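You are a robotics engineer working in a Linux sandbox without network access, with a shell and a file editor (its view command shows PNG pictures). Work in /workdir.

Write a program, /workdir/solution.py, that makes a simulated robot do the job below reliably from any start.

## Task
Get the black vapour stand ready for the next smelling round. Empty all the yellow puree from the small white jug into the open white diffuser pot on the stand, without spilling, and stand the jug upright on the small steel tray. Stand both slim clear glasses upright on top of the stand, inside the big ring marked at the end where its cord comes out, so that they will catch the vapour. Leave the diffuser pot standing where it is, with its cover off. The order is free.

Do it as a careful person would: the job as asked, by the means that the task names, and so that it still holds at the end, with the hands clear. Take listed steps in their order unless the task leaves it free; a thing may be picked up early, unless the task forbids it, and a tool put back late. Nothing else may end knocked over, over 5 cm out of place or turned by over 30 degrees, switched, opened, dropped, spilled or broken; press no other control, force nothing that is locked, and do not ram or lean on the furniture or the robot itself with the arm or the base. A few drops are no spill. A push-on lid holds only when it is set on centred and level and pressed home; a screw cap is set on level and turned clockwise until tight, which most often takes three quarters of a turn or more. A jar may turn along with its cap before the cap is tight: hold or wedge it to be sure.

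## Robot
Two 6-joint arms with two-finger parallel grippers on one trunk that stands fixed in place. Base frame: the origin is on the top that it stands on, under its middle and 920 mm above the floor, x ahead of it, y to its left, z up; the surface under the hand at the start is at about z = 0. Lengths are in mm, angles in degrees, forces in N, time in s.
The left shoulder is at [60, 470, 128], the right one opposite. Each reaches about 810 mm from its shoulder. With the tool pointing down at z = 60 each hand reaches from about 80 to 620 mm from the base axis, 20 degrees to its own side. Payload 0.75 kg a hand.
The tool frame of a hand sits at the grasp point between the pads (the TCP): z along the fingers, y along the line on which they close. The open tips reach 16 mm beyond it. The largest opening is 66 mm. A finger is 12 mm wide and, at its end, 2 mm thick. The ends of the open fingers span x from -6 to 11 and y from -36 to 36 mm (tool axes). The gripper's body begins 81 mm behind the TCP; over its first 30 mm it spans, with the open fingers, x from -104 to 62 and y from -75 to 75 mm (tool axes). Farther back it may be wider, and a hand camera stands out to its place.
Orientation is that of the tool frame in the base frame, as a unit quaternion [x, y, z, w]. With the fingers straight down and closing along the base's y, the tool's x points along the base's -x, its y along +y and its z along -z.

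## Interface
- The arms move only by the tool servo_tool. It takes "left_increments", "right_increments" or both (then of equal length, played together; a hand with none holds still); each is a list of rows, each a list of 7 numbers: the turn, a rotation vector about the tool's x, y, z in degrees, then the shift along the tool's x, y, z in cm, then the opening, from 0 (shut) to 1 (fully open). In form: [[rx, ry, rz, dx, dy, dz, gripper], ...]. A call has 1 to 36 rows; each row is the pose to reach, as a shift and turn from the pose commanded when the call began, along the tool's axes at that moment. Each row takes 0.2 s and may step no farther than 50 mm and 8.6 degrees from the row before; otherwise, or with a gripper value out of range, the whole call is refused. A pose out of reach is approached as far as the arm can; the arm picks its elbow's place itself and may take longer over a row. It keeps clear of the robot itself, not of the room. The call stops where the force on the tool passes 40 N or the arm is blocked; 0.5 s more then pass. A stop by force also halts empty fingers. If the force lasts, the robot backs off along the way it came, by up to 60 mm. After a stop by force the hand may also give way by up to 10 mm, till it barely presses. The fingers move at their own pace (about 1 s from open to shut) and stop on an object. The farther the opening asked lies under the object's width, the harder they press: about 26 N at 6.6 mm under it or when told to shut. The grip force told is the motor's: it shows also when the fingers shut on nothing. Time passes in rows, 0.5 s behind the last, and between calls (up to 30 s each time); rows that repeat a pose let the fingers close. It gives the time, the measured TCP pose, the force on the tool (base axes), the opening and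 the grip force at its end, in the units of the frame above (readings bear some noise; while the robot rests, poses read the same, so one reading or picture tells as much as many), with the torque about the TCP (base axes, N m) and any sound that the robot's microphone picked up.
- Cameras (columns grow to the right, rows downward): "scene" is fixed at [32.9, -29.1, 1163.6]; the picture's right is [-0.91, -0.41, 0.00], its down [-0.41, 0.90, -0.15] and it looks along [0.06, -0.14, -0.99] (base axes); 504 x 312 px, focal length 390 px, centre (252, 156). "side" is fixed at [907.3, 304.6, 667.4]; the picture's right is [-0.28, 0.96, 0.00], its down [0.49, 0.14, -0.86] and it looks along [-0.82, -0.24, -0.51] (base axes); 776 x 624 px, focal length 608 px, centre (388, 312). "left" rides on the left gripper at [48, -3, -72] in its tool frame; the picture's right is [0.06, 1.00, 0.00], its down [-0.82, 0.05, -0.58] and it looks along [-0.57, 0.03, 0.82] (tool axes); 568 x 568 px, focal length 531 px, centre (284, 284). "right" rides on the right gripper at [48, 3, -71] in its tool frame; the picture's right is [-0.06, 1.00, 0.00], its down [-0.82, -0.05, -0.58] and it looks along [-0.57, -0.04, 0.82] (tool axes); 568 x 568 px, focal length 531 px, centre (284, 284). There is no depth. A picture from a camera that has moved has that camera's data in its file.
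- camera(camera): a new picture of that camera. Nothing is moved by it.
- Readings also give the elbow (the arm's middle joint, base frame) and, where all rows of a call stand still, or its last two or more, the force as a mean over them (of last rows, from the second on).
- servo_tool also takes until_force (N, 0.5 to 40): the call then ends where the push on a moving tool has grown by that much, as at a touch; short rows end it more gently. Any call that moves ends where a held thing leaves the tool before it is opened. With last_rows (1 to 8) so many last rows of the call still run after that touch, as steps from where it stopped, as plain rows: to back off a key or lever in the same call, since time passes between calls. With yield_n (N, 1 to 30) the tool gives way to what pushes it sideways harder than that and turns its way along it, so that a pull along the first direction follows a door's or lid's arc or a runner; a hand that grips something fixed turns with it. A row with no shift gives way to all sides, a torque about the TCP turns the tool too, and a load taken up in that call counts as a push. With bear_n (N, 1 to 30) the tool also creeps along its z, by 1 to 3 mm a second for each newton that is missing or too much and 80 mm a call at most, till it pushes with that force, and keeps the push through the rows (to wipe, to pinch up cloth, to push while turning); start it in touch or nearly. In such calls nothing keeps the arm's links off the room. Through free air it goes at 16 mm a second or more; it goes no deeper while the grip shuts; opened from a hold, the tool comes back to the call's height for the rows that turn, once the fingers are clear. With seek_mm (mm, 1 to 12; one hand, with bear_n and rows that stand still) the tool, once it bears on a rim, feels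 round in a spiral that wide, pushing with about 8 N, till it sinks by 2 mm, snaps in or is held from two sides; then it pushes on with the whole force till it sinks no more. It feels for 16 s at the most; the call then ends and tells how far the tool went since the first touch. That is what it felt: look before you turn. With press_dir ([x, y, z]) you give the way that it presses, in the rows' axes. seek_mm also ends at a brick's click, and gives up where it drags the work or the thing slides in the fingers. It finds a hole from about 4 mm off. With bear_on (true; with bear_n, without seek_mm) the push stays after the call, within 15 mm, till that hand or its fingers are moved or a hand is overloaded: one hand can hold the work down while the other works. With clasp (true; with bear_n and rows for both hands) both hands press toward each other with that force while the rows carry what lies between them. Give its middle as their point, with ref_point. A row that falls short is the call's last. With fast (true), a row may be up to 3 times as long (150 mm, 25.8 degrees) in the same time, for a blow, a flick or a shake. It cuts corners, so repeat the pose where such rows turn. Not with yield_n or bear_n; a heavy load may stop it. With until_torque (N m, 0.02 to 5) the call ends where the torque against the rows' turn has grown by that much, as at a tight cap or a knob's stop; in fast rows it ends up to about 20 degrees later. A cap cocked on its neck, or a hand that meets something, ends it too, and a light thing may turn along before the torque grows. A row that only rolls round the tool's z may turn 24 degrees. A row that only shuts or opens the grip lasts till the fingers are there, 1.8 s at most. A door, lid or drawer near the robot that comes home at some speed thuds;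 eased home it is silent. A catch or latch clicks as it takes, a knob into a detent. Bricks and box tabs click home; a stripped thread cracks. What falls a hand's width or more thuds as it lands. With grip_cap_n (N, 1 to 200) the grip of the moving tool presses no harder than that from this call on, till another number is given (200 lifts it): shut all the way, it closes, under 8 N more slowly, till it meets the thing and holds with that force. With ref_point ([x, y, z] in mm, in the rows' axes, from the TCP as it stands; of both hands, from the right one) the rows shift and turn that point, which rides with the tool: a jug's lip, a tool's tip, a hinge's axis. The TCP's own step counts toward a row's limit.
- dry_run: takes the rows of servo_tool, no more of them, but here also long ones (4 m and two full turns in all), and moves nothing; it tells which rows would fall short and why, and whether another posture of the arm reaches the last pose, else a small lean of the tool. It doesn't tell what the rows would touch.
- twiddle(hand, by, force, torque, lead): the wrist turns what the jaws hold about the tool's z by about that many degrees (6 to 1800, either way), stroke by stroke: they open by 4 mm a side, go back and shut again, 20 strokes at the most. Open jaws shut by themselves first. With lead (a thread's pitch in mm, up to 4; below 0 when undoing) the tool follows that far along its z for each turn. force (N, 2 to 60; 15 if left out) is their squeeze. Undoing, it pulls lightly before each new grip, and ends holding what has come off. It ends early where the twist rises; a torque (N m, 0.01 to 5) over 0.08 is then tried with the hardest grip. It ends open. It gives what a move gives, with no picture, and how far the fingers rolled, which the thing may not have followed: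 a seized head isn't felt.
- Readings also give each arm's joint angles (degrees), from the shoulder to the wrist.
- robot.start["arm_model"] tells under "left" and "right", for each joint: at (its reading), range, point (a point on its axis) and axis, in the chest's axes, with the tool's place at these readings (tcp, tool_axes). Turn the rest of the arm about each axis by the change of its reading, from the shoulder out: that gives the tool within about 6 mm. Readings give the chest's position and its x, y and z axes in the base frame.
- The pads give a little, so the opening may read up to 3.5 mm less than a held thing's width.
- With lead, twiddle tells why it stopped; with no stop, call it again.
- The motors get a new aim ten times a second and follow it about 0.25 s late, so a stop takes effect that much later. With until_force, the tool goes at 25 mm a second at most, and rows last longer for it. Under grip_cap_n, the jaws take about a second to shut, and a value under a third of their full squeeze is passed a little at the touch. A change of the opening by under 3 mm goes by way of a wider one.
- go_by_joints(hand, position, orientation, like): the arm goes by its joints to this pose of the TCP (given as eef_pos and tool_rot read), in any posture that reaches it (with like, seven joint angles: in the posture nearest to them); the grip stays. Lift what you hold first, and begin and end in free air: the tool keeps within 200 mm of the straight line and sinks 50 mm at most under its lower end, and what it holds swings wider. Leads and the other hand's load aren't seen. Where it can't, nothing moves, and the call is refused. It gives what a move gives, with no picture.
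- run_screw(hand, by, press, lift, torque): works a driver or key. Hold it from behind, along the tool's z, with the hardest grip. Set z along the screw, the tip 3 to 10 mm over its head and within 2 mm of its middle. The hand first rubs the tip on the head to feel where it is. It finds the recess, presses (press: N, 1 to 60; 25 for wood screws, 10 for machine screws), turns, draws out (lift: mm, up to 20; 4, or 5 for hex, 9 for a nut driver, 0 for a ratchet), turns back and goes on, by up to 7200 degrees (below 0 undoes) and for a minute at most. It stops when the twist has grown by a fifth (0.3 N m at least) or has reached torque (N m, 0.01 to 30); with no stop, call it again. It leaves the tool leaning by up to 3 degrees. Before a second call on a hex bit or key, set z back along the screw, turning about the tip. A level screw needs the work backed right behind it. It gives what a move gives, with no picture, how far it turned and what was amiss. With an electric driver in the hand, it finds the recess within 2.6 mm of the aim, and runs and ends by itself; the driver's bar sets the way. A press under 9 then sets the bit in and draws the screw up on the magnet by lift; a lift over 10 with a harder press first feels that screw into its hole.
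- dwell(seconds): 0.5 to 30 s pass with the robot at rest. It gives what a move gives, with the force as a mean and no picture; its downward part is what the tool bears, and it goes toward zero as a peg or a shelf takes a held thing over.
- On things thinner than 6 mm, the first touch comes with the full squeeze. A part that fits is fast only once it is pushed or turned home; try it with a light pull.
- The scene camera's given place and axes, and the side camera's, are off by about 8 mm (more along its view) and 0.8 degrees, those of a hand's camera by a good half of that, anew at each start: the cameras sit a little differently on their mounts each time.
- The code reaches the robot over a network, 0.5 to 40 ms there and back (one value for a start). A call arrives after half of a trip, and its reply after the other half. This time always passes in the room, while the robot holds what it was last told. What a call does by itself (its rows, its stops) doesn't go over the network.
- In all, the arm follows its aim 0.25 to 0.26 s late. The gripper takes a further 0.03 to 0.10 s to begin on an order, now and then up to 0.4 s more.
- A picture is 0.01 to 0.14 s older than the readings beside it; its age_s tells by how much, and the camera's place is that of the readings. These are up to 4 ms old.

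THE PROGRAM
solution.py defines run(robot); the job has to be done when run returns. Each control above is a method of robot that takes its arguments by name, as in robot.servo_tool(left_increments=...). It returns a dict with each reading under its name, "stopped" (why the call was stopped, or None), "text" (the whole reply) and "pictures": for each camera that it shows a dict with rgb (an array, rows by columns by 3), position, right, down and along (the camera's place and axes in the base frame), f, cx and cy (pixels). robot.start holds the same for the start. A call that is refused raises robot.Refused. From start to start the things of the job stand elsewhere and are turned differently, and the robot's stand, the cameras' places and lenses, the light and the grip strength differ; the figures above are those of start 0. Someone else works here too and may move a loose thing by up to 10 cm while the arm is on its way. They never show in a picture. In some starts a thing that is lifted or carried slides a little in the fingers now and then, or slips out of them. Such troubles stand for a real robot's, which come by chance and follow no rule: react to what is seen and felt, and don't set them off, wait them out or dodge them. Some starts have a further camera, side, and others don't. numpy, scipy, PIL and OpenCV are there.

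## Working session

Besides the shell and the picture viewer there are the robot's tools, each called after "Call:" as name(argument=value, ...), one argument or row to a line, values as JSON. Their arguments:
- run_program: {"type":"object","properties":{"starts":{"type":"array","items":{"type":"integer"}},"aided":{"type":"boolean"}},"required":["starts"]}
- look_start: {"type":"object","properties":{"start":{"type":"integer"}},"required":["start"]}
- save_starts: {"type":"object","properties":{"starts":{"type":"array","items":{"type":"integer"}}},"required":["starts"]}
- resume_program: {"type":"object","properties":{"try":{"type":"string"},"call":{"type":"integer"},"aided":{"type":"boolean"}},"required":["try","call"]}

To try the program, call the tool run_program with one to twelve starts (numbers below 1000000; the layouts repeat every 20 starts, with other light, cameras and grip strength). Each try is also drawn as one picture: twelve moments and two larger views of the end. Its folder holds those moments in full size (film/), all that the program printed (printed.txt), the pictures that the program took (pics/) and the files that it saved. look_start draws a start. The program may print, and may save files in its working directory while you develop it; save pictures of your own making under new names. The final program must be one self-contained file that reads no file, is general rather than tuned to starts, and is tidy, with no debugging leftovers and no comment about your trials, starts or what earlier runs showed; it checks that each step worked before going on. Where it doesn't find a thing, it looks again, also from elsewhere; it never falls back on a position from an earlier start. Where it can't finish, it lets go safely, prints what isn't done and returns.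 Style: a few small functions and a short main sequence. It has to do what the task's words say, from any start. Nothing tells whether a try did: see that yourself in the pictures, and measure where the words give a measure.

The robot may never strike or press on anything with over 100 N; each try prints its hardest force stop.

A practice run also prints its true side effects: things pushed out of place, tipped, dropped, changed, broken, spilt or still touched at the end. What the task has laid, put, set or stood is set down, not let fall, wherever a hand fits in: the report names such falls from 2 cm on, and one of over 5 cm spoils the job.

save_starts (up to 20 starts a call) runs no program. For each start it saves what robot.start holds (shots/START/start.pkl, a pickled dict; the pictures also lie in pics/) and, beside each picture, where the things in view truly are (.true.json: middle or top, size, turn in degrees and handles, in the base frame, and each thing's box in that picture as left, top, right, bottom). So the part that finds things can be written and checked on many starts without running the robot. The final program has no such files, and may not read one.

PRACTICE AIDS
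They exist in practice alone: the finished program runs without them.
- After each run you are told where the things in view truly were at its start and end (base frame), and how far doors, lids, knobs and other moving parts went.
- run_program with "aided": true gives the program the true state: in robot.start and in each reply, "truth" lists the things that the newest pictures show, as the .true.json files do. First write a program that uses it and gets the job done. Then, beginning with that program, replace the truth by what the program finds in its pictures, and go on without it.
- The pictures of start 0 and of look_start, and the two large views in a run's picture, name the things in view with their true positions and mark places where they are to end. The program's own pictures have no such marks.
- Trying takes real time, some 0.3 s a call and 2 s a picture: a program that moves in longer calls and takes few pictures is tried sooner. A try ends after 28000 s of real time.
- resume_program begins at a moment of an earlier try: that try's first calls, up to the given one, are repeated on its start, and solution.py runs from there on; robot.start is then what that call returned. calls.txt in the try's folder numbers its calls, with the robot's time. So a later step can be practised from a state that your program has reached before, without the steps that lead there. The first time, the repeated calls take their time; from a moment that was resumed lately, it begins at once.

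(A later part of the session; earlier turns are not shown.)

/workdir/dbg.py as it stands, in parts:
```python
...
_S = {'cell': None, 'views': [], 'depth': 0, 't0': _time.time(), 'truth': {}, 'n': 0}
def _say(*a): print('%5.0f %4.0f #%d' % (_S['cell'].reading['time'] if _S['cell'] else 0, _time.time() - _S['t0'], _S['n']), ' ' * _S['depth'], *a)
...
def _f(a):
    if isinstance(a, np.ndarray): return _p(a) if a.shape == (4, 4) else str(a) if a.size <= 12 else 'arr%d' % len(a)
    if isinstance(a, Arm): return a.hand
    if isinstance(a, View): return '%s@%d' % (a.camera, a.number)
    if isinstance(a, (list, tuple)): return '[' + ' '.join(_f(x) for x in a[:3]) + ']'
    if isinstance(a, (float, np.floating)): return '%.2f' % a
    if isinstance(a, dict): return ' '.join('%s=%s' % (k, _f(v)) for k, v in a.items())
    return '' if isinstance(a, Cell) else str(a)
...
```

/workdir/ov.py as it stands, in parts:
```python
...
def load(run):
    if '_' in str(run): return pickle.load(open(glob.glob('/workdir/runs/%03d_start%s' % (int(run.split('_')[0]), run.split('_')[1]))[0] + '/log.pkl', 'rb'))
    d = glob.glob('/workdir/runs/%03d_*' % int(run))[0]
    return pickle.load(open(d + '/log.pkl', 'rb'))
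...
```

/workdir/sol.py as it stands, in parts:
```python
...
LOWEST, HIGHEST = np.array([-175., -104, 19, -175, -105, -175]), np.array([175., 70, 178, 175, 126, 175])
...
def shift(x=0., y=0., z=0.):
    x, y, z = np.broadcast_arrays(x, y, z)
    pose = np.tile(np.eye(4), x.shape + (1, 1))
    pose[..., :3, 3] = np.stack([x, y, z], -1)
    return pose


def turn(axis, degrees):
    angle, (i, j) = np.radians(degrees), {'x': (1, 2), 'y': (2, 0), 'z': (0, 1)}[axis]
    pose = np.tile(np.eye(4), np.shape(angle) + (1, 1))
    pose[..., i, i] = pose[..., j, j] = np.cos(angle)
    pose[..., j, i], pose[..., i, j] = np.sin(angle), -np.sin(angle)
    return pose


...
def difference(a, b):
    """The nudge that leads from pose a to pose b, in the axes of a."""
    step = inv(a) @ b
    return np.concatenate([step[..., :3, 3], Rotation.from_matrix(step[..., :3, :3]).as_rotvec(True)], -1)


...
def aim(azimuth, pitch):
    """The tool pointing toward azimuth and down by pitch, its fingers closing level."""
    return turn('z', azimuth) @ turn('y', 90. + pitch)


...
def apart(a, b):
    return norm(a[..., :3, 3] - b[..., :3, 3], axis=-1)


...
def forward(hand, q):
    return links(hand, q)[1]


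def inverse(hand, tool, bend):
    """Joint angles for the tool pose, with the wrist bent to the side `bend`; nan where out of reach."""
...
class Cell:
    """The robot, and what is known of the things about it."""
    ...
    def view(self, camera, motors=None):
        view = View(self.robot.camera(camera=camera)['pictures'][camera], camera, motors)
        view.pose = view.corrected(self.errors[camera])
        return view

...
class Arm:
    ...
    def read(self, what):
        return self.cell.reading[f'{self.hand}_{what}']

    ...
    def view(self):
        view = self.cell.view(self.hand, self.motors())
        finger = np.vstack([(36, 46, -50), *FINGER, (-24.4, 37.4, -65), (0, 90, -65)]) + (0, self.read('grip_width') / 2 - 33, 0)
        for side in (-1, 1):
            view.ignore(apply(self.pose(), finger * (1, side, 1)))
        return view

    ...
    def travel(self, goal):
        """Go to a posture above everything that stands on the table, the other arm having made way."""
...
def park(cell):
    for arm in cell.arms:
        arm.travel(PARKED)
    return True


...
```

```bash
cd /workdir && sed -E 's/ +/ /g' runs/011_start8/printed.txt | grep -v "====" | head -50 | cut -c1-220; ls runs/011_start8; tail -20 runs/011_start8/calls.txt | cut -c1-250; wc runs/011_start8/printed.txt
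```

```text
 0 0 #0 > take_bearings 
 0 1 #1 TRUTH milk jug (86.0, -180.0, 50.0) -135.0 0
 0 1 #1 TRUTH mist diffuser (263.0, 169.0, 114.0) -152.0 0
 0 1 #1 TRUTH catch tray (259.0, -122.0, 4.0) -112.0 None
 0 1 #1 TRUTH aroma glass (69.0, 106.0, 49.0) -176.0 0
 0 1 #1 TRUTH aroma glass (-3.0, 246.0, 49.0) 146.0 0
 0 2 #1 search [scene@0] pot arr61529 4 0 -> [[0.54 (250.8 162.6 75.0 y0 t0.0)] [0.27 (87.3 -160.5 75.0 y0 t0.0)] [0.27 (606.7 62.8 75.0 y0 t0.0)]]
 0 18 #1 search [scene@0] stand arr2253 -> [[0.31 (282.8 223.0 0.0 y-90 t0.0)] [0.08 (373.1 299.5 0.0 y-149 t0.0)] [0.07 (389.4 69.3 0.0 y-32 t0.0)]]
 0 31 #3 search [scene@1 side@2] jug arr11913 -> [[0.36 (93.4 -160.3 0.0 y48 t0.0)] [0.13 (36.3 -177.8 0.0 y162 t0.0)] [0.12 (74.5 -224.8 0.0 y-134 t0.0)]]
 20 42 #9 travel left [124.9 -34.1 109.1 -31.1 105.4 86.5] at [ 47.6 277.6 307.2]
 27 54 #16 travel left [ 70.2 -17.3 98.4 -19.4 76. -138.9] at [233.8 173.7 299.8]
 35 64 #24 travel left [ 66.1 8.8 66.1 -0. 105.1 126.1] at [218.9 109.4 288.4]
 43 72 #31 travel left [ 48.5 3.3 73.3 0. 103.4 -101.5] at [307. 189.1 281.4]
 45 75 #34 travel left [ 77.5 13.1 84.9 16.2 56. -33.5] at [127.4 -38.6 190.1]
 48 79 #37 travel left [ 77.9 35.6 39.6 10. 93.5 -40.5] at [142.8 -76. 212.6]
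 55 87 #45 travel left [ 0. -19. 91. 0. 109. 0.] at [304.8 469.7 314.5]
 59 91 #48 travel right [ 90.5 16.5 63.7 -21.3 78.5 45.8] at [128. 36.3 267.9]
 62 95 #52 travel right [ 54.5 19.5 59.1 22.9 81.8 -49.8] at [295.6 -6.9 268.4]
 65 98 #55 travel right [72.3 15.3 71.8 1.5 63. -3. ] at [221. 45.7 220.5]
 66 100 #57 travel right [ 61.9 9.3 74. 14.5 70.3 -29.7] at [253. -6.5 257.5]
 70 106 #61 travel right [130.5 -61. 137.2 -24.4 86.1 53.3] at [ 46.1 -328.5 224.5]
 76 112 #67 travel right [ 88.3 -12.1 99.8 -12.8 84.4 -121.3] at [ 111.9 -152.8 248.7]
 76 155 #68 calibrate pot=(265.1 169.6 75.0 y0 t0.0) stand=(297.2 230.2 0.0 y-90 t0.0) jug=(99.2 -164.3 0.0 y45 t0.0) left=[ 1.4 -0.2 0.3 -3.2 -1.4 4. -0. -1.5 -2.3 -0.6 -0. 0.3] right=[-1.7 0.1 -0.6 2.6 1.5 -0.9 -3.6 0.
 76 155 #68 > find tray
 76 164 #68 search [scene@1 side@2] tray arr5326 8 -> [[0.51 (263.0 -118.7 0.0 y68 t0.0)] [0.31 (278.8 -125.2 0.0 y68 t0.0)] [0.28 (268.2 -93.7 0.0 y68 t0.0)]]
 76 164 #68 > seek tray [tray] arr5326
 107 194 #69 travel right [ 61.7 5.3 98.4 -8.7 63.7 -145.3] at [ 281.3 -114.3 152.1]
 107 196 #70 search [right@15] tray arr397 -> [[0.55 (262.3 -121.2 0.0 y68 t0.0)] [0.33 (250.2 -150.0 0.0 y68 t0.0)] [0.30 (239.8 -113.3 0.0 y70 t0.0)]]
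 107 196 #70 > find jug
 107 200 #70 search [scene@1 side@2] jug arr11984 8 -> [[0.59 (99.8 -164.4 0.0 y45 t0.0)] [0.21 (43.1 -179.9 0.0 y-139 t0.0)] [0.20 (157.4 -158.8 0.0 y31 t0.0)]]
 107 200 #70 > seek jug [jug] arr11984
 113 205 #71 travel right [ 86.1 -13.9 101.5 -9.9 81.1 -138.3] at [ 117.3 -143.3 244.4]
 113 206 #72 search [right@16] jug arr862 -> [[0.67 (97.7 -165.3 0.0 y45 t0.0)] [0.27 (85.1 -223.2 0.0 y-72 t0.0)] [0.20 (39.7 -177.4 0.0 y-140 t0.0)]]
 113 206 #72 > find first glass
 113 210 #72 search [scene@1 side@2] glass arr46741 8 -> [[0.32 (-0.9 247.5 0.0 y0 t0.0)] [0.26 (68.4 107.2 0.0 y0 t0.0)] [0.23 (-3.0 248.0 0.0 y0 t0.0)]]
 113 210 #72 > seek first glass [glass] arr55630
 122 220 #76 travel right [ 0. -19. 91. 0. 109. 0.] at [ 304.8 -469.2 314.6]
 126 225 #79 travel left [106.6 -19. 106.5 -3.6 107. -14.1] at [ 12.6 266.6 251.8]
 126 227 #80 search [left@17] glass arr3567 -> [[0.78 (-0.5 251.3 0.0 y0 t0.0)] [0.36 (1.8 256.4 0.0 y0 t0.0)] [0.34 (-6.1 238.4 0.0 y0 t0.0)]]
 126 227 #80 > find second glass
 126 231 #80 search [scene@1 side@2] glass arr46313 8 -> [[0.26 (68.4 107.2 0.0 y0 t0.0)] [0.18 (19.0 659.9 0.0 y0 t0.0)] [0.16 (77.3 108.8 0.0 y0 t0.0)]]
 126 231 #80 > seek second glass [glass] arr55202
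 132 236 #81 travel left [ 91.6 4.3 81.6 -10.6 104.9 -45.2] at [ 83.9 129.1 246.6]
 132 237 #82 search [left@18] glass arr2384 -> [[0.81 (72.6 108.3 0.0 y0 t0.0)] [0.35 (77.0 113.0 0.0 y0 t0.0)] [0.35 (62.9 93.5 0.0 y0 t0.0)]]
 132 237 #82 > glance tray
 132 242 #84 search [scene@19 side@20] tray arr665 -> [[0.50 (260.3 -117.6 0.0 y68 t0.0)] [0.29 (245.8 -149.1 0.0 y68 t0.0)] [0.28 (271.6 -96.7 0.0 y69 t0.0)]]
 132 242 #84 > find jug
 132 242 #84 > seek jug [jug] arr11763
 138 248 #87 travel left [ 0. -19. 91. 0. 109. 0.] at [306.3 469. 319.1]
 141 252 #89 travel right [ 78.6 -6.3 93.8 11.5 102.3 50.1] at [ 81.9 -176.8 253.3]
calls.txt
film
film.png
log.pkl
pics
printed.txt
solution.py
152 214.4 s camera
153 217.2 s servo_tool
154 217.2 s camera
155 217.3 s camera
156 217.4 s camera
157 220.7 s servo_tool
158 221.8 s servo_tool
159 222.9 s servo_tool
160 224.1 s servo_tool
161 225.3 s servo_tool
162 226.5 s servo_tool
163 227.6 s servo_tool
164 228.7 s servo_tool
165 235.2 s dwell
166 241.3 s servo_tool
167 241.3 s camera
168 241.4 s camera
169 249.3 s servo_tool
170 250.6 s servo_tool
171 252.3 s servo_tool
  254  3867 22800 runs/011_start8/printed.txt
```

```bash
cd /workdir && sed -E 's/ +/ /g' runs/011_start8/printed.txt | grep -v "====" | sed -n 118,200p | cut -c1-220
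```

```text
 209 379 #144 slide to [122.7 171. 250.8] err [ 0.6 0.8 -9.2] F [1.8, 6.7, -7.4] w 9.1
 209 379 #144 settle err [-8.6 -0.1 -3.4 -0. -1. -0.2] bias [-2. -3.7 30. 2.8 -0.9 0.4]
 211 383 #146 slide to [127.6 171. 259.9] err [-1.3 -2. 5.4] F [-3.8, -13.2, -4.1] w 9.1
 212 384 #147 slide to [127.6 171. 259.9] err [-0.3 -1.8 5.6] F [-4.8, -15.8, -1.3] w 9.1
 213 385 #148 slide to [127.6 171. 259.9] err [ 1.5 -0.7 3.3] F [-1.9, -13.6, -1.6] w 9.1
 213 385 #148 settle err [ 3.3 0.1 1.6 -0.1 0.3 -0.1] bias [ 0.9 0.2 18.8 2. -0.6 -0.2]
 214 388 #150 TRUTH milk jug (168.0, 167.0, 219.0) -179.0 44
 214 389 #151 TRUTH milk jug (169.0, 168.0, 220.0) -179.0 44
 214 391 #152 feel grip [-67.9 0.3 69.5] thing (143.9 164.7 170.7 y-2 t45.9)
 214 391 #152 settle err [-0.9 -1.2 -1.4 -1. -3.3 -1.4] bias [ 0.9 0.2 18.8 2. -0.6 -0.2]
 217 397 #154 TRUTH milk jug (180.0, 169.0, 218.0) -177.0 57
 217 399 #156 TRUTH milk jug (180.0, 170.0, 218.0) -177.0 57
 217 401 #156 feel grip [-68.4 0.3 69.5] thing (156.6 171.7 174.9 y0 t52.4)
 221 407 #157 slide to [170.4 169.9 271.5] err [-0.3 0.4 1. ] F [-5.1, -12.6, -1.5] w 9.1
 221 407 #157 settle err [ 0.3 -0.9 -0.4 0.8 0.1 -4.2] bias [ 1.2 -0.1 18.8 1.5 4.7 0.4]
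 222 411 #158 settle err [ 0.3 -0.6 0. 0.9 -0. -4.3] bias [ 1.2 -0.1 18.8 1.5 4.7 0.4]
 223 416 #159 settle err [ 0.1 -0.8 -0.3 0.7 -0. -4.2] bias [ 1.2 -0.1 18.8 1.5 4.7 0.4]
 224 421 #160 settle err [ 0.5 -0.7 -0.7 0.7 0.3 -4.4] bias [ 1.2 -0.1 18.8 1.5 4.7 0.4]
 225 425 #161 settle err [ 0.4 0.4 -1.3 0.6 0.2 -4.4] bias [ 1.2 -0.1 18.8 1.5 4.7 0.4]
 226 428 #162 settle err [-1.3 -0.7 -2.1 0.3 0.2 -4.2] bias [ 1.2 -0.1 18.8 1.5 4.7 0.4]
 228 430 #163 settle err [ 0.3 -0.1 -1.4 0.1 0.3 -4.1] bias [ 1.2 -0.1 18.8 1.5 4.7 0.4]
 229 432 #164 settle err [-1.1 0.8 -1.4 0.3 0.4 -4.4] bias [ 1.2 -0.1 18.8 1.5 4.7 0.4]
 241 448 #166 > glance tray
 241 450 #167 TRUTH milk jug (169.0, 175.0, 223.0) -176.0 11
 241 452 #168 search [scene@45 side@46] tray arr665 -> [[0.39 (259.9 -117.3 0.0 y68 t0.0)] [0.27 (245.7 -149.0 0.0 y158 t0.0)] [0.25 (236.2 -107.5 0.0 y68 t0.0)]]
 241 452 #168 > put right arr36
 241 455 #168 ! put go_by_joints was refused: it found no way there; nothing moved
empty the jug and stand it on the tray: go_by_joints was refused: it found no way there; nothing moved
 241 455 #168 > lift right
 249 461 #169 TEXT right hand out of reach, approached as far as the arm can: row 26 (row 26: the arm is stretched; short by 7.0 mm and 1.0 degrees)
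 249 461 #169 slide to [125.4 177.1 279.3] err [-101.2 95.7 -32.2] F [-1.7, -14.8, -0.9] w 8.5
 251 462 #170 STOPPED stopped in row 3 (right hand): the force on the tool passed its limit at 40 N (the readings are from after the stop); the commanded pose is now the measured one | [0.1, 0.4, 0.7] [-3.7, -24.0, -3.2]
 251 462 #170 ! lift the right arm was stopped: stopped in row 3 (right hand): the force on the tool passed its limit at 40 N (the readings are from after the stop); the commanded pose is now the measured one
empty the jug and stand it on the tray: the right arm was stopped: stopped in row 3 (right hand): the force on the tool passed its limit at 40 N (the readings are from after the stop); the commanded pose is now the measu
 251 462 #170 > lift right
 252 465 #171 slide to [ 23.1 275.9 201.5] err [-0.2 -0.9 6.4] F [-3.7, -19.4, -1.1] w 8.5
 252 465 #171 ! lift a place is out of the right arm's reach
empty the jug and stand it on the tray: a place is out of the right arm's reach
 252 465 #171 > lift right
 252 465 #171 ! lift a place is out of the right arm's reach
empty the jug and stand it on the tray: a place is out of the right arm's reach
 252 465 #171 > lift right
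 252 465 #171 ! lift a place is out of the right arm's reach
empty the jug and stand it on the tray: a place is out of the right arm's reach
 252 465 #171 > lift right
 252 465 #171 ! lift a place is out of the right arm's reach
stand the first glass in the ring: a place is out of the right arm's reach
 252 465 #171 > lift right
 252 465 #171 ! lift a place is out of the right arm's reach
stand the first glass in the ring: a place is out of the right arm's reach
 252 465 #171 > lift right
 252 465 #171 ! lift a place is out of the right arm's reach
stand the first glass in the ring: a place is out of the right arm's reach
 252 465 #171 > lift right
 252 465 #171 ! lift a place is out of the right arm's reach
stand the first glass in the ring: a place is out of the right arm's reach
 252 465 #171 > lift right
 252 465 #171 ! lift a place is out of the right arm's reach
stand the first glass in the ring: a place is out of the right arm's reach
 252 465 #171 > lift right
 252 465 #171 ! lift a place is out of the right arm's reach
stand the second glass in the ring: a place is out of the right arm's reach
 252 465 #171 > lift right
 252 465 #171 ! lift a place is out of the right arm's reach
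stand the second glass in the ring: a place is out of the right arm's reach
 252 465 #171 > lift right
 252 465 #171 ! lift a place is out of the right arm's reach
stand the second glass in the ring: a place is out of the right arm's reach
 252 465 #171 > lift right
 252 465 #171 ! lift a place is out of the right arm's reach
stand the second glass in the ring: a place is out of the right arm's reach
 252 465 #171 > lift right
 252 465 #171 ! lift a place is out of the right arm's reach
stand the second glass in the ring: a place is out of the right arm's reach
 252 465 #171 > lift right
 252 465 #171 ! lift a place is out of the right arm's reach
empty the jug and stand it on the tray: a place is out of the right arm's reach
 252 465 #171 > lift right
 252 465 #171 ! lift a place is out of the right arm's reach
empty the jug and stand it on the tray: a place is out of the right arm's reach
 252 465 #171 > lift right
 252 465 #171 ! lift a place is out of the right arm's reach
empty the jug and stand it on the tray: a place is out of the right arm's reach
```

```bash
cd /workdir && cat > mkres.py <<'EOF'
"""mkres.py RUN_START VIEWNO 'python code using cell, arm' -> solution.py that resumes with the logged state"""
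import sys, pickle, numpy as np
run, start = sys.argv[1].split('_')
log = pickle.load(open(f'runs/{int(run):03d}_start{start}/log.pkl', 'rb'))
v = log['views'][int(sys.argv[2])]
def r(a): return 'np.array(%s)' % np.round(a, 6).tolist()
code = open('sol.py').read() + open('dbg.py').read()
code += '''
def run(robot):
    pics = robot.start.get('pictures') or {}
    for c in %r: pics.setdefault(c, None)
    robot.start['pictures'] = pics
    cell = Cell(robot)
    cell.errors = {%s}
    cell.things = {%s}
    cell.margin, cell.overview = 25, [cell.view(c) for c in cell.fixed]
    arm = None
    for held, grip, pose in [%s]:
        arm = min(cell.arms, key=lambda a: apart(a.pose(), pose))
        arm.held, arm.grip, arm.opening = held, grip, 0.
        arm.errand = held, pose
    try:
%s
    except Exception: print(_tb.format_exc()[-900:])
    _say('END', _f(cell.things)); print('=' * 2600)
    _pickle.dump(dict(views=_S['views'], errors=cell.errors, things=cell.things), open('log.pkl', 'wb'))
''' % ([c for c in log['errors'] if c in ('scene', 'side')], ', '.join('%r: %s' % (k, r(e)) for k, e in log['errors'].items()),
       ', '.join('%r: %s' % (k, r(e)) for k, e in v['things'].items()),
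       ', '.join('(%r, %s, %s)' % (h, r(g), r(p)) for h, g, p in v['held']),
       '\n'.join('        ' + l for l in sys.argv[3].split('\n')))
open('solution.py', 'w').write(code)
EOF
python3 mkres.py 11_8 46 "print(arm.hand, arm.joints(), arm.motors())
room, post = access(arm, 'jug', tray_places(cell), arm.grip)[::2]
merit = np.where(room > ENOUGH, room.clip(max=AMPLE) - np.abs(post - arm.joints()).max(-1) / 15, -999)
goal = post[best(merit)]
print('goal', goal, merit.max())
path = arm.way_to(goal, arm.joints(), arm.held, arm.grip)
print(path)
for q in np.vstack([between(a, b, 40) for a, b in zip(path, path[1:])]) - arm.offsets():
    T = forward(arm.hand, q)
    print('to', q, T[:3, 3])
    try:
        print(cell.call('go_by_joints', hand=arm.hand, position=T[:3, 3].tolist(), orientation=Rotation.from_matrix(T[:3, :3]).as_quat().tolist(), like=np.insert(q, 2, 0).tolist()), arm.motors())
    except Trouble as e:
        print(e)
        s = difference(arm.told(), T)
        print(robot.dry_run(right_increments=[np.r_[s[3:], s[:3] / 10, 0].tolist()])['text'][:600])
"
```

```text
(no output)
```

Call:
resume_program(
  try="011_start8",
  call=166,
)

```text
start 8: the program ran to its end; ended at 246 s after 5 calls; force stops 0; side effects: milk jug is still touched; picture: runs/012_start8/film.png
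truly, at the start (base frame, mm): milk jug middle [86.0, -180.0, 50.0], turned -135.0 degrees; mist diffuser middle [263.0, 169.0, 114.0], turned -152.0 degrees; catch tray top [259.0, -122.0, 4.0], turned -112.0 degrees; aroma glass middle [69.0, 106.0, 49.0], turned -176.0 degrees; second vapour ring top [296.0, 123.0, 75.0], turned -90.0 degrees; aroma glass middle [-3.0, 246.0, 49.0], turned 146.0 degrees; black photo camera middle [275.0, -468.0, 56.0], turned -165.0 degrees; diffuser cover middle [480.0, 430.0, 52.0], turned -90.0 degrees; black vapour stand middle [296.0, 230.0, 43.0], turned -90.0 degrees; water test tube middle [591.0, 459.0, 54.0], turned -92.0 degrees; pear juice test tube middle [592.0, 487.0, 54.0], turned -92.0 degrees; water test tube middle [590.0, 432.0, 54.0], turned -92.0 degrees; water test tube middle [606.0, -451.0, 54.0], turned -91.0 degrees; water test tube middle [607.0, -424.0, 54.0], turned -91.0 degrees; pencil middle [280.0, 725.0, 4.0], turned -2.0 degrees; black vapour stand cord middle [456.0, -386.0, -48.0]
truly, at the end (base frame, mm): milk jug middle [253.0, -106.0, 201.0], turned 137.0 degrees; mist diffuser middle [263.0, 169.0, 114.0], turned -152.0 degrees; catch tray top [259.0, -122.0, 4.0], turned -112.0 degrees; aroma glass middle [69.0, 106.0, 49.0], turned -176.0 degrees; second vapour ring top [296.0, 123.0, 75.0], turned -90.0 degrees; aroma glass middle [-3.0, 246.0, 49.0], turned 146.0 degrees; grinder catch tray middle [259.0, -122.0, 7.0], turned -112.0 degrees; diffuser cover middle [480.0, 430.0, 52.0], turned -90.0 degrees; black vapour stand middle [296.0, 230.0, 43.0], turned -90.0 degrees; water test tube middle [591.0, 459.0, 54.0], turned -92.0 degrees; water test tube middle [590.0, 432.0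, 54.0], turned -92.0 degrees; pear juice test tube middle [592.0, 487.0, 54.0], turned -92.0 degrees; pencil middle [280.0, 725.0, 4.0], turned -2.0 degrees; cherry juice test tube middle [587.0, -1.0, 54.0], turned 91.0 degrees; lime syrup test tube middle [614.0, 458.0, 54.0], turned -92.0 degrees; lime syrup test tube middle [613.0, 431.0, 54.0], turned -92.0 degrees
==========================================================================================================================================================================================================================================================================================================================================================================================================================================================================================================================================================================================================================================================================================================================================================================================================================================================================================================================================================================================================================================================================================================================================================================================================================================================================================================================================================================================================================================================================================================================================================================================================================================================================================================================================================================================================================================================================================================================================================================================================================================================================================================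=========================================================================================================================================================================================================================================================================================================================================================================================================================================================================================
```

```bash
cd /workdir && grep -v "====" runs/012_start8/printed.txt | cut -c1-260; python3 - <<'EOF'
import pickle, numpy as np
exec(open('/workdir/sol.py').read())
np.set_printoptions(precision=1, suppress=True)
log = pickle.load(open('/workdir/runs/011_start8/log.pkl','rb'))
h,g,p = log['views'][46]['held'][0]
print(p, inverse('right', p, 1), inverse('right', p, -1))
print(p@inv(g))
EOF
```

```text
right [ 78.   23.9  81.7  92.7  20.6 -91.4] [ 79.7  23.8  82.3  90.1  19.1 -90.5]
goal [ 84.2 -10.7 132.   69.4 -38.8 -55.1] 16.03963566154566
[[  78.    23.9   81.7   92.7   20.6  -91.4]
 [  75.     3.4   94.4  111.   -14.  -108.7]
 [  90.1   -8.6  106.7  100.5  -34.3  -94.2]
 [  84.2  -10.7  132.    69.4  -38.8  -55.1]]
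to [  76.6    3.2   95.   108.4  -15.5 -107.8] [239.1  64.9 337. ]
None [  76.6    6.1   94.9  108.8  -14.9 -107.5]
to [ 91.8  -8.8 107.3  97.9 -35.8 -93.3] [161.2   1.5 349.6]
None [ 91.4  -6.4 107.1  99.2 -35.1 -93.6]
to [ 85.8 -10.8 132.6  66.8 -40.3 -54.2] [208.5 -65.8 238.9]
None [ 85.9  -8.8 132.4  67.7 -39.5 -54.2]
  246  270 #5  END robot=(0.0 0.0 0.0 y0 t0.0) pot=(265.1 169.6 75.0 y0 t0.0) stand=(297.2 230.2 0.0 y-90 t0.0) tray=(262.3 -121.2 0.0 y68 t0.0) first glass=(-0.5 251.3 0.0 y0 t0.0) second glass=(72.6 108.3 0.0 y0 t0.0) jug=(92.9 -156.6 0.0 y76 t0.0)
[[ -0.1  -1.   -0.2 125.4]
 [ -0.2  -0.1   1.  177.1]
 [ -1.    0.1  -0.2 249.3]
 [  0.    0.    0.    1. ]] [ 78.1  23.9  82.   94.2  20.4 -92.9] [ 78.1  23.9  82.  -85.8 -20.4  87.1]
[[  1.   -0.    0.1 185.6]
 [  0.    1.    0.  174.7]
 [ -0.1  -0.    1.  172.6]
 [  0.    0.    0.    1. ]]
```

```bash
cd /workdir && cat > lg.sh <<'EOF'
#!/bin/bash
# lg.sh RUN START [from-pattern] [to-pattern]
f=/workdir/runs/$(printf %03d $1)_start$2/printed.txt
sed -E 's/ +/ /g' $f | awk -v a="${3:-.}" -v b="${4:-NEVERMATCH}" '$0~a{p=1} p&&$0~b{exit} p' | grep -v -E "${X:-slide|settle|travel|> seek|> sight|> glance|jaws}|^\.$|====" | cut -c1-${W:-150} | head -${N:-120}
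EOF
cat > brief.sh <<'EOF'
#!/bin/bash
# brief.sh RUN : troubles and events of all starts of a run
for d in /workdir/runs/$(printf %03d $1)_start*; do echo "== $(basename $d)"; sed -E 's/ +/ /g' $d/printed.txt | grep -E "^(empty|stand|find|get|All|Not|Trace)|STOPPED|TEXT|> turn_jug|Error" | cut -c1-170 | uniq -c | head -${N:-14}; done
EOF
chmod +x brief.sh; ./brief.sh 11; N=150 ./lg.sh 11 9 "> find jug" | grep -v "TRUTH milk" | cut -c1-130
```

```text
== 011_start25
      1 All done.
== 011_start7
      1  158 268 #99 > turn_jug 
      1 All done.
== 011_start8
      1  141 255 #90 > turn_jug 
      1 empty the jug and stand it on the tray: go_by_joints was refused: it found no way there; nothing moved
      1  249 461 #169 TEXT right hand out of reach, approached as far as the arm can: row 26 (row 26: the arm is stretched; short by 7.0 mm and 1.0 degrees)
      1  251 462 #170 STOPPED stopped in row 3 (right hand): the force on the tool passed its limit at 40 N (the readings are from after the stop); the commanded pose is now the 
      1 empty the jug and stand it on the tray: the right arm was stopped: stopped in row 3 (right hand): the force on the tool passed its limit at 40 N (the readings are from af
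      3 empty the jug and stand it on the tray: a place is out of the right arm's reach
      5 stand the first glass in the ring: a place is out of the right arm's reach
      5 stand the second glass in the ring: a place is out of the right arm's reach
      5 empty the jug and stand it on the tray: a place is out of the right arm's reach
      5 stand the first glass in the ring: a place is out of the right arm's reach
      5 stand the second glass in the ring: a place is out of the right arm's reach
      5 get the hands clear: a place is out of the right arm's reach
      1 Not done: empty the jug and stand it on the tray; stand the first glass in the ring; stand the second glass in the ring; get the hands clear
== 011_start9
      1  140 256 #84 > turn_jug 
      1  185 328 #115 TEXT right hand out of reach, approached as far as the arm can: row 2 (row 2: the arm would meet the robot's body; short by 8.0 mm and 0.0 degrees)
      1  186 329 #116 TEXT right hand out of reach, approached as far as the arm can: row 1 (row 1: the arm would meet the robot's body; short by 14.0 mm and 0.0 degrees)
      1  187 330 #117 TEXT right hand out of reach, approached as far as the arm can: row 1 (row 1: the arm would meet the robot's body; short by 14.0 mm and 0.0 degrees)
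      1  188 330 #118 TEXT right hand out of reach, approached as far as the arm can: row 1 (row 1: the arm would meet the robot's body; short by 14.0 mm and 0.0 degrees)
      1  188 331 #119 TEXT right hand out of reach, approached as far as the arm can: row 1 (row 1: the arm would meet the robot's body; short by 14.0 mm and 0.0 degrees)
      1  189 332 #120 TEXT right hand out of reach, approached as far as the arm can: row 1 (row 1: the arm would meet the robot's body; short by 14.0 mm and 0.0 degrees)
      1 empty the jug and stand it on the tray: the jug is not in the fingers
      1  198 342 #124 TEXT right hand out of reach, approached as far as the arm can: row 4 (row 4: joint 5 at its end (1 is at the shoulder); short by 5.0 mm and 0.0 degrees)
      1  221 380 #145 TEXT right hand out of reach, approached as far as the arm can: row 2 (row 2: the arm would meet the robot's body; short by 10.0 mm and 0.0 degrees)
      1  222 381 #146 TEXT right hand out of reach, approached as far as the arm can: row 1 (row 1: the arm would meet the robot's body; short by 14.0 mm and 0.0 degrees)
      1  222 382 #147 TEXT right hand out of reach, approached as far as the arm can: row 1 (row 1: the arm would meet the robot's body; short by 14.0 mm and 0.0 degrees)
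      1  223 383 #148 TEXT right hand out of reach, approached as far as the arm can: row 1 (row 1: the arm would meet the robot's body; short by 14.0 mm and 0.0 degrees)
      1  224 383 #149 TEXT right hand out of reach, approached as far as the arm can: row 1 (row 1: the arm would meet the robot's body; short by 14.0 mm and 0.0 degrees)
 105 196 #63 > find jug
 105 200 #63 search [scene@1 side@2] jug arr11391 8 -> [[0.63 (145.9 -247.4 0.0 y91 t0.0)] [0.18 (193.8 -279.8 0.0 y-64 t0.0)] [0.
 111 208 #65 search [right@16] jug arr816 -> [[0.69 (144.8 -247.5 0.0 y92 t0.0)] [0.28 (113.2 -296.3 0.0 y-154 t0.0)] [0.26 (202.6
 111 208 #65 > find first glass
 111 211 #65 search [scene@1 side@2] glass arr44566 8 -> [[0.37 (95.0 61.6 0.0 y0 t0.0)] [0.33 (132.8 219.3 0.0 y0 t0.0)] [0.20 (1
 119 221 #69 search [right@17] glass arr3029 -> [[0.79 (93.8 62.3 0.0 y0 t0.0)] [0.33 (92.4 71.9 0.0 y0 t0.0)] [0.30 (94.8 44.4 0.
 119 221 #69 > find second glass
 119 224 #69 search [scene@1 side@2] glass arr44140 8 -> [[0.33 (132.8 219.3 0.0 y0 t0.0)] [0.20 (153.1 259.0 0.0 y0 t0.0)] [0.13 
 131 239 #77 search [left@18] glass arr3344 -> [[0.83 (130.6 219.1 0.0 y0 t0.0)] [0.38 (138.9 224.9 0.0 y0 t0.0)] [0.31 (121.9 210
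 131 244 #79 search [scene@19 side@20] tray arr665 -> [[0.51 (266.6 -254.6 0.0 y93 t0.0)] [0.31 (268.1 -280.0 0.0 y93 t0.0)] [0.30
 131 244 #79 > find jug
 140 255 #84 search [right@21] jug arr934 -> [[0.71 (144.5 -248.4 0.0 y91 t0.0)] [0.16 (201.6 -125.3 0.0 y-130 t0.0)] [0.16 (232.6
 140 255 #84 is_full True
 140 255 #84 > take_jug 
 140 256 #84 > turn_jug 
 140 257 #84 > grasp right jug (144.5 -248.4 0.0 y91 t0.0) (-55.0 0.0 88.0 y180 t180.0) [ 62.8 -32.9 125.3 0. 87.6 -28.2]
 145 266 #88 search [scene@22 side@23] jug arr1481 -> [[0.44 (146.2 -247.5 0.0 y91 t0.0)] [0.15 (192.5 -280.7 0.0 y-66 t0.0)] [0.1
 149 270 #91 refine [right@24] top handle (144.5 -248.4 0.0 y91 t0.0) [6 12 0] (0.0 0.0 0.0 y0 t0.0) -> [0.78 (145.8 -249.7 0.0 y9
 150 273 #93 refine [right@25] top handle (145.8 -249.7 0.0 y91 t0.0) [6 12 0] (0.0 0.0 0.0 y0 t0.0) -> [0.67 (146.0 -249.8 0.0 y9
 162 290 #96 > let_go right
 168 298 #100 > find jug
 170 302 #102 search [right@26] jug arr904 -> [[0.73 (148.4 -245.0 0.0 y76 t0.0)] [0.18 (234.4 -127.3 0.0 y-128 t0.0)] [0.18 (209.
 170 303 #102 > grasp right jug (148.4 -245.0 0.0 y76 t0.0) (-71.0 -1.7 66.5 y90 t113.0) [129.3 -7.1 128.2 -37.9 115.2 145.2]
 178 317 #109 search [scene@27 side@28] jug arr1481 -> [[0.69 (149.2 -243.7 0.0 y76 t0.0)] [0.17 (194.8 -278.6 0.0 y-69 t0.0)] [0.
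 182 323 #112 refine [right@29] handle (148.4 -245.0 0.0 y76 t0.0) [12 0 9] (0.0 0.0 0.0 y0 t0.0) -> [0.59 (148.3 -245.6 -1.8 y76 
 184 326 #114 refine [right@30] handle (148.3 -245.6 -1.8 y76 t0.0) [12 0 9] (0.0 0.0 0.0 y0 t0.0) -> [0.61 (148.3 -245.7 -1.5 y76
 185 328 #115 TEXT right hand out of reach, approached as far as the arm can: row 2 (row 2: the arm would meet the robot's body; s
 186 329 #116 TEXT right hand out of reach, approached as far as the arm can: row 1 (row 1: the arm would meet the robot's body; s
 187 330 #117 TEXT right hand out of reach, approached as far as the arm can: row 1 (row 1: the arm would meet the robot's body; s
 188 330 #118 TEXT right hand out of reach, approached as far as the arm can: row 1 (row 1: the arm would meet the robot's body; s
 188 331 #119 TEXT right hand out of reach, approached as far as the arm can: row 1 (row 1: the arm would meet the robot's body; s
 189 332 #120 TEXT right hand out of reach, approached as far as the arm can: row 1 (row 1: the arm would meet the robot's body; s
 190 334 #121 ! grasp the jug is not in the fingers
 190 334 #121 ! take_jug the jug is not in the fingers
empty the jug and stand it on the tray: the jug is not in the fingers
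 190 334 #121 > let_go right
 198 342 #124 TEXT right hand out of reach, approached as far as the arm can: row 4 (row 4: joint 5 at its end (1 is at the should
 204 354 #132 search [scene@31 side@32] tray arr665 -> [[0.53 (266.7 -254.5 0.0 y93 t0.0)] [0.31 (267.9 -280.6 0.0 y93 t0.0)] [0.2
 204 354 #132 > find jug
 209 361 #135 search [right@33] jug arr805 -> [[0.61 (148.9 -243.4 0.0 y77 t0.0)] [0.28 (204.7 -259.3 0.0 y15 t0.0)] [0.26 (167.2 
 209 361 #135 is_full True
 209 361 #135 > take_jug 
 209 362 #135 > grasp right jug (148.9 -243.4 0.0 y77 t0.0) (-71.0 -1.7 66.5 y90 t113.0) [129.3 -7.3 128.4 -38.3 115. 144.8]
 213 369 #139 search [scene@34 side@35] jug arr1481 -> [[0.69 (149.2 -243.7 0.0 y76 t0.0)] [0.16 (194.7 -278.9 0.0 y-69 t0.0)] [0.
 218 376 #142 refine [right@36] handle (148.9 -243.4 0.0 y77 t0.0) [12 0 9] (0.0 0.0 0.0 y0 t0.0) -> [0.58 (148.4 -245.6 -2.3 y77 
 220 378 #144 refine [right@37] handle (148.4 -245.6 -2.3 y77 t0.0) [12 0 9] (0.0 0.0 0.0 y0 t0.0) -> [0.52 (148.4 -245.6 -1.5 y77
 221 380 #145 TEXT right hand out of reach, approached as far as the arm can: row 2 (row 2: the arm would meet the robot's body; s
 222 381 #146 TEXT right hand out of reach, approached as far as the arm can: row 1 (row 1: the arm would meet the robot's body; s
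 222 382 #147 TEXT right hand out of reach, approached as far as the arm can: row 1 (row 1: the arm would meet the robot's body; s
 223 383 #148 TEXT right hand out of reach, approached as far as the arm can: row 1 (row 1: the arm would meet the robot's body; s
 224 383 #149 TEXT right hand out of reach, approached as far as the arm can: row 1 (row 1: the arm would meet the robot's body; s
 225 384 #150 TEXT right hand out of reach, approached as far as the arm can: row 1 (row 1: the arm would meet the robot's body; s
 226 386 #151 ! grasp the jug is not in the fingers
 226 386 #151 ! take_jug the jug is not in the fingers
empty the jug and stand it on the tray: the jug is not in the fingers
 226 386 #151 > let_go right
 234 394 #154 TEXT right hand out of reach, approached as far as the arm can: row 4 (row 4: joint 5 at its end (1 is at the should
 240 404 #162 search [scene@38 side@39] tray arr665 -> [[0.54 (266.7 -254.6 0.0 y93 t0.0)] [0.31 (267.9 -280.0 0.0 y93 t0.0)] [0.2
 240 404 #162 > find jug
 244 410 #165 search [right@40] jug arr881 -> [[0.62 (148.3 -243.6 0.0 y76 t0.0)] [0.30 (199.2 -272.9 0.0 y0 t0.0)] [0.24 (205.1 -
 244 410 #165 is_full True
 244 410 #165 > take_jug 
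 244 411 #165 > grasp right jug (148.3 -243.6 0.0 y76 t0.0) (-71.0 -1.7 66.5 y90 t113.0) [129.1 -6.8 127.9 -38. 115.2 145.1]
 248 418 #169 search [scene@41 side@42] jug arr1481 -> [[0.69 (149.2 -243.7 0.0 y76 t0.0)] [0.16 (194.6 -279.4 0.0 y-69 t0.0)] [0.
 253 424 #172 refine [right@43] handle (148.3 -243.6 0.0 y76 t0.0) [12 0 9] (0.0 0.0 0.0 y0 t0.0) -> [0.53 (147.8 -245.5 -1.9 y76 
 256 427 #175 refine [right@44] handle (147.8 -245.5 -1.9 y76 t0.0) [12 0 9] (0.0 0.0 0.0 y0 t0.0) -> [0.61 (147.8 -245.5 -1.6 y76
 257 429 #176 TEXT right hand out of reach, approached as far as the arm can: row 2 (row 2: the arm would meet the robot's body; s
 258 430 #177 TEXT right hand out of reach, approached as far as the arm can: row 1 (row 1: the arm would meet the robot's body; s
 258 431 #178 TEXT right hand out of reach, approached as far as the arm can: row 1 (row 1: the arm would meet the robot's body; s
 259 431 #179 TEXT right hand out of reach, approached as far as the arm can: row 1 (row 1: the arm would meet the robot's body; s
 260 432 #180 TEXT right hand out of reach, approached as far as the arm can: row 1 (row 1: the arm would meet the robot's body; s
 260 433 #181 TEXT right hand out of reach, approached as far as the arm can: row 1 (row 1: the arm would meet the robot's body; s
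 262 434 #182 ! grasp the jug is not in the fingers
 262 434 #182 ! take_jug the jug is not in the fingers
empty the jug and stand it on the tray: the jug is not in the fingers
 262 434 #182 > let_go right
 270 442 #185 TEXT right hand out of reach, approached as far as the arm can: row 5 (row 5: joint 5 at its end (1 is at the should
 276 450 #193 search [scene@45 side@46] tray arr665 -> [[0.53 (266.7 -254.5 0.0 y93 t0.0)] [0.33 (267.9 -279.9 0.0 y93 t0.0)] [0.2
 276 450 #193 > find jug
 280 455 #196 search [right@47] jug arr893 -> [[0.61 (148.2 -243.5 0.0 y76 t0.0)] [0.24 (165.1 -300.4 0.0 y-46 t0.0)] [0.23 (202.2
 280 455 #196 is_full True
 280 455 #196 > take_jug 
 280 456 #196 > grasp right jug (148.2 -243.5 0.0 y76 t0.0) (-71.0 -1.7 66.5 y90 t113.0) [129. -6.7 127.8 -37.9 115.2 145.1]
 284 461 #200 search [scene@48 side@49] jug arr1481 -> [[0.69 (149.2 -243.7 0.0 y76 t0.0)] [0.17 (91.4 -244.7 0.0 y-146 t0.0)] [0.
 288 465 #203 refine [right@50] handle (148.2 -243.5 0.0 y76 t0.0) [12 0 9] (0.0 0.0 0.0 y0 t0.0) -> [0.57 (147.7 -245.4 -1.8 y76 
 290 467 #205 refine [right@51] handle (147.7 -245.4 -1.8 y76 t0.0) [12 0 9] (0.0 0.0 0.0 y0 t0.0) -> [0.50 (147.7 -245.6 -1.6 y76
 292 469 #206 TEXT right hand out of reach, approached as far as the arm can: row 2 (row 2: the arm would meet the robot's body; s
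 292 469 #207 TEXT right hand out of reach, approached as far as the arm can: row 1 (row 1: the arm would meet the robot's body; s
 293 470 #208 TEXT right hand out of reach, approached as far as the arm can: row 1 (row 1: the arm would meet the robot's body; s
 294 470 #209 TEXT right hand out of reach, approached as far as the arm can: row 1 (row 1: the arm would meet the robot's body; s
 294 471 #210 TEXT right hand out of reach, approached as far as the arm can: row 1 (row 1: the arm would meet the robot's body; s
 295 471 #211 TEXT right hand out of reach, approached as far as the arm can: row 1 (row 1: the arm would meet the robot's body; s
 297 472 #212 ! grasp the jug is not in the fingers
 297 472 #212 ! take_jug the jug is not in the fingers
empty the jug and stand it on the tray: the jug is not in the fingers
 297 472 #212 > let_go right
 304 478 #215 TEXT right hand out of reach, approached as far as the arm can: row 5 (row 5: joint 5 at its end (1 is at the should
 310 485 #223 search [scene@52 side@53] tray arr665 -> [[0.53 (266.7 -254.6 0.0 y93 t0.0)] [0.31 (264.4 -221.2 0.0 y94 t0.0)] [0.3
 310 485 #223 > find jug
 314 490 #226 search [right@54] jug arr882 -> [[0.61 (148.2 -243.4 0.0 y76 t0.0)] [0.24 (165.2 -300.1 0.0 y-46 t0.0)] [0.23 (103.6
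 314 490 #226 is_full True
 314 490 #226 > take_jug 
 314 491 #226 > grasp right jug (148.2 -243.4 0.0 y76 t0.0) (-71.0 -1.7 66.5 y90 t113.0) [129.1 -6.7 127.8 -38. 115.2 145.1]
 318 496 #230 search [scene@55 side@56] jug arr1481 -> [[0.68 (149.2 -243.7 0.0 y76 t0.0)] [0.18 (155.5 -259.6 0.0 y65 t0.0)] [0.1
 323 500 #233 refine [right@57] handle (148.2 -243.4 0.0 y76 t0.0) [12 0 9] (0.0 0.0 0.0 y0 t0.0) -> [0.55 (147.7 -245.4 -1.8 y76 
 325 503 #235 refine [right@58] handle (147.7 -245.4 -1.8 y76 t0.0) [12 0 9] (0.0 0.0 0.0 y0 t0.0) -> [0.56 (147.6 -245.6 -1.4 y76
 326 504 #236 TEXT right hand out of reach, approached as far as the arm can: row 2 (row 2: the arm would meet the robot's body; s
 327 504 #237 TEXT right hand out of reach, approached as far as the arm can: row 1 (row 1: the arm would meet the robot's body; s
 328 505 #238 TEXT right hand out of reach, approached as far as the arm can: row 1 (row 1: the arm would meet the robot's body; s
 328 505 #239 TEXT right hand out of reach, approached as far as the arm can: row 1 (row 1: the arm would meet the robot's body; s
 329 506 #240 TEXT right hand out of reach, approached as far as the arm can: row 1 (row 1: the arm would meet the robot's body; s
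 330 506 #241 TEXT right hand out of reach, approached as far as the arm can: row 1 (row 1: the arm would meet the robot's body; s
 331 507 #242 ! grasp the jug is not in the fingers
 331 507 #242 ! take_jug the jug is not in the fingers
empty the jug and stand it on the tray: the jug is not in the fingers
 331 507 #242 > let_go right
 339 513 #245 TEXT right hand out of reach, approached as far as the arm can: row 4 (row 4: joint 5 at its end (1 is at the should
 345 518 #251 > find first glass
 358 531 #262 search [left@59] glass arr2815 -> [[0.83 (92.8 61.1 0.0 y0 t0.0)] [0.35 (98.0 44.4 0.0 y0 t0.0)] [0.34 (88.9 69.7 0.
 358 531 #262 > move_glass first glass arr540 arr540
 358 533 #262 > grasp left first glass (92.8 61.1 0.0 y-80 t0.0) (2.9 0.0 72.8 y180 t165.0) [ 86.5 -3.1 100.4 -1.8 67.9 7. ]
 365 539 #267 refine [left@60] glass (92.8 61.1 0.0 y-80 t0.0) [12 12 0] (0.0 0.0 0.0 y0 t0.0) -> [0.77 (93.0 60.2 0.0 y-80 t0.0)]
 366 543 #269 refine [left@61] glass (93.0 60.2 0.0 y-80 t0.0) [12 12 0] (0.0 0.0 0.0 y0 t0.0) -> [0.76 (93.1 60.9 0.0 y-80 t0.0)]
 370 545 #271 > lift left
 374 549 #273 > put left arr540 arr540
 376 552 #275 TRUTH aroma glass (261.0, -15.0, 208.0) -88.0 2
 376 553 #275 feel grip [-0.8 -0.3 74.2] thing (258.2 -12.6 154.9 y-90 t1.9)
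 376 553 #275 > set_down left (259.3 -13.8 75.0 y-90 t0.0)
 386 566 #285 > let_go left
 393 571 #291 > find first glass
 395 573 #293 TRUTH aroma glass (261.0, -11.0, 124.0) -89.0 0
 395 574 #293 search [left@63] glass arr4174 -> [[0.70 (257.9 -8.7 75.0 y0 t0.0)] [0.34 (226.8 -185.2 0.0 y0 t0.0)] [0.26 (279.1 -
 395 574 #293 > find second glass
 397 578 #295 search [left@64] glass arr3048 -> [[0.80 (130.8 220.5 0.0 y0 t0.0)] [0.37 (133.7 227.9 0.0 y0 t0.0)] [0.32 (125.4 20
 397 578 #295 > move_glass second glass arr306 arr306
 397 579 #295 > grasp left second glass (130.8 220.5 0.0 y-20 t0.0) (2.9 0.0 72.8 y180 t165.0) [ 88.6 -25. 121.2 -14.2 78.6 70.8]
 405 586 #301 refine [left@65] glass (130.8 220.5 0.0 y-20 t0.0) [12 12 0] (0.0 0.0 0.0 y0 t0.0) -> [0.45 (130.1 218.5 0.0 y-20 t0
 407 588 #303 refine [left@66] glass (130.1 218.5 0.0 y-20 t0.0) [12 12 0] (0.0 0.0 0.0 y0 t0.0) -> [0.48 (130.4 218.8 0.0 y-20 t0
 411 591 #305 > lift left
 415 595 #307 > put left arr306 arr306
 420 603 #312 TRUTH aroma glass (363.0, 37.0, 208.0) 101.0 2
 420 604 #312 feel grip [ 0.8 0.2 80.1] thing (352.4 45.7 151.4 y-30 t8.8)
 422 607 #314 TRUTH aroma glass (358.0, 8.0, 196.0) 101.0 4
 422 607 #314 feel grip [ 0.6 0. 76.2] thing (360.6 9.2 143.5 y-30 t4.4)
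 424 609 #316 TRUTH aroma glass (362.0, 35.0, 205.0) 101.0 1
 424 610 #316 feel grip [-1.3 -0. 80.9] thing (355.2 41.3 146.7 y-30 t7.4)
 424 610 #316 > set_down left (362.3 37.0 75.0 y-30 t0.0)
 436 621 #327 > let_go left
 442 627 #333 > find second glass
```

```bash
cd /workdir && cat sol.py > solution.py && cat >> solution.py <<'EOF'

import pickle
def run(robot):
    cell = Cell(robot); park(cell)
    rng, out = np.random.default_rng(int(abs(robot.start['right_eef_pos'][0]) * 10)), []
    arm = cell.arms[0]
    def room(q): return arm.room(q, gap=33., floor=0.)
    for base in ([100, -20, 110, 0, 80, 0], [130, -20, 110, -30, 95, 90], [60, -30, 120, 30, 90, -90], [90, -25, 120, 40, -40, -40], [90, -25, 125, -60, -50, 60], [30, -30, 130, 0, 70, 0]):
        base = np.array(base, float)
        try: arm.travel(base)
        except Trouble as e:
            print(base, e); continue
        n = 40000
        T = shift(*rng.uniform((-300, -800, 40), (450, 200, 330), (n, 3)).T) @ aim(rng.uniform(0, 360, n), rng.uniform(0, 90, n)) @ turn('z', rng.uniform(-180, 180, n) * (rng.random(n) < .5))
        q = inverse('right', T, np.sign(base[4]))
        ok = np.isfinite(q).all(1) & (np.abs(q[:, 4]) > 12) & ((q > LOWEST + 3) & (q < HIGHEST - 3)).all(1)
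        q = q[ok]; r = room(q)
        deep = (r > -25) & (r < 45) & (arm.room(q, gap=33., floor=-200.) < 45) & (np.minimum(q - LOWEST, HIGHEST - q).min(1) > 4)
        q = q[deep]
        q = q[np.argsort(np.abs(q - base).max(1) + rng.normal(0, 40, len(q)))[:260]]
        for goal in q:
            path = base + np.outer(np.linspace(0, 1, 37)[1:] ** .6, goal - base)
            s = difference(arm.command, forward('right', path))
            try: text = robot.dry_run(right_increments=np.c_[s[:, 3:], s[:, :3] / 10, np.full(36, .5)].tolist())['text']
            except robot.Refused as e: text = 'REFUSED ' + str(e)
            out.append((path, text))
    pickle.dump(out, open('dry.pkl', 'wb'))
    print(len(out)); print('=' * 2600)
EOF
```

```text
(no output)
```

Call:
run_program(
  starts=[9],
  aided=true,
)

```text
start 9: the program ran to its end; ended at 87 s after 1583 calls; force stops 0; side effects: none; picture: runs/013_start9/film.png
truly, at the start (base frame, mm): milk jug middle [151.0, -268.0, 50.0], turned -88.0 degrees; mist diffuser middle [288.0, 58.0, 114.0], turned -42.0 degrees; catch tray top [272.0, -256.0, 4.0], turned 93.0 degrees; aroma glass middle [98.0, 60.0, 49.0], turned -79.0 degrees; second vapour ring top [296.0, 23.0, 75.0], turned -90.0 degrees; aroma glass middle [136.0, 218.0, 49.0], turned 111.0 degrees; black photo camera middle [275.0, -568.0, 56.0], turned -165.0 degrees; diffuser cover middle [480.0, 330.0, 52.0], turned -90.0 degrees; pencil middle [280.0, 625.0, 4.0], turned -2.0 degrees; grinder catch tray middle [272.0, -256.0, 7.0], turned 93.0 degrees; black tasting cup middle [585.0, 506.0, 50.0], turned -90.0 degrees; black vapour stand cord middle [456.0, -486.0, -48.0]; pear juice test tube middle [592.0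, 387.0, 54.0], turned -92.0 degrees; pear juice test tube middle [607.0, -496.0, 54.0], turned -91.0 degrees; water test tube middle [607.0, -524.0, 54.0], turned -91.0 degrees; water test tube middle [591.0, 359.0, 54.0], turned -92.0 degrees
truly, at the end (base frame, mm): milk jug middle [151.0, -268.0, 50.0], turned -88.0 degrees; mist diffuser middle [288.0, 58.0, 114.0], turned -42.0 degrees; catch tray top [272.0, -256.0, 4.0], turned 93.0 degrees; aroma glass middle [98.0, 60.0, 49.0], turned -79.0 degrees; second vapour ring top [296.0, 23.0, 75.0], turned -90.0 degrees; aroma glass middle [136.0, 218.0, 49.0], turned 111.0 degrees; grinder catch tray middle [272.0, -256.0, 7.0], turned 93.0 degrees; black photo camera middle [275.0, -568.0, 56.0], turned -165.0 degrees; black vapour stand cord middle [456.0, -486.0, -48.0]; diffuser cover middle [480.0, 330.0, 52.0], turned -90.0 degrees; pencil middle [280.0, 625.0, 4.0], turned -2.0 degrees; black tasting cup middle [610.0, -350.0, 50.0], turned -90.0 degrees; pear juice test tube middle [607.0, -496.0, 54.0], turned -91.0 degrees; black tasting cup middle [585.0, 506.0, 50.0], turned -90.0 degrees; water test tube middle [607.0, -524.0, 54.0], turned -91.0 degrees; pear juice test tube middle [592.0, 387.0, 54.0], turned -92.0 degrees
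================================================================================================================================================================================================================================================================================================================================================================================================================================================================================================================================================================================================================================================================================================================================================================================================================================================================================================================================================================================================================================================================================================================================================================================================================================================================================================================================================================================================================================================================================================================================================================================================================================================================================================================================================================================================================================================================================================================================================================================================================================================================================================================================================================================================================================================================================================================================================================================================================================================================================================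===================================================================================================
```

```bash
cd /workdir && grep -v ==== runs/013_start9/printed.txt | head; python3 - <<'EOF'
import pickle, re, collections
d = pickle.load(open('/workdir/runs/013_start9/dry.pkl','rb'))
for p,t in d[:3]+d[300:303]: print(t[:500].replace('\n',' | ')); print()
c = collections.Counter()
for p,t in d:
    c[tuple(sorted(set(re.sub(r'[-\d.]+','#',m) for m in re.findall(r'row \d+: ([^;)]*)', t))))]+=1
for k,v in c.most_common(): print(v,k)
EOF
```

```text
1560
right hand would fall short: row 14, 15, 16, 17, 18, 19, 20, 21, 22, 23, 24, 25, 26, 27, 28, 29, 30, 31, 32, 33, 34, 35, 36 (row 14: the arm would meet the robot's body; short by 6.0 mm and 0.0 degrees; another posture of the arm reaches the last pose)

right hand would fall short: row 34, 35, 36 (row 34: the arm would meet the robot's body; short by 3.0 mm and 2.0 degrees; no clear posture reaches the last pose from here; it does with the tool turned by [-2.0, -8.0, 12.0] degrees about the base axes)

every row is in reach

every row is in reach

every row is in reach

every row is in reach

1082 ()
457 ("the arm would meet the robot's body",)
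20 ('joint # at its end (# is at the shoulder',)
1 ('joint #, # at its end (# is at the shoulder',)
```

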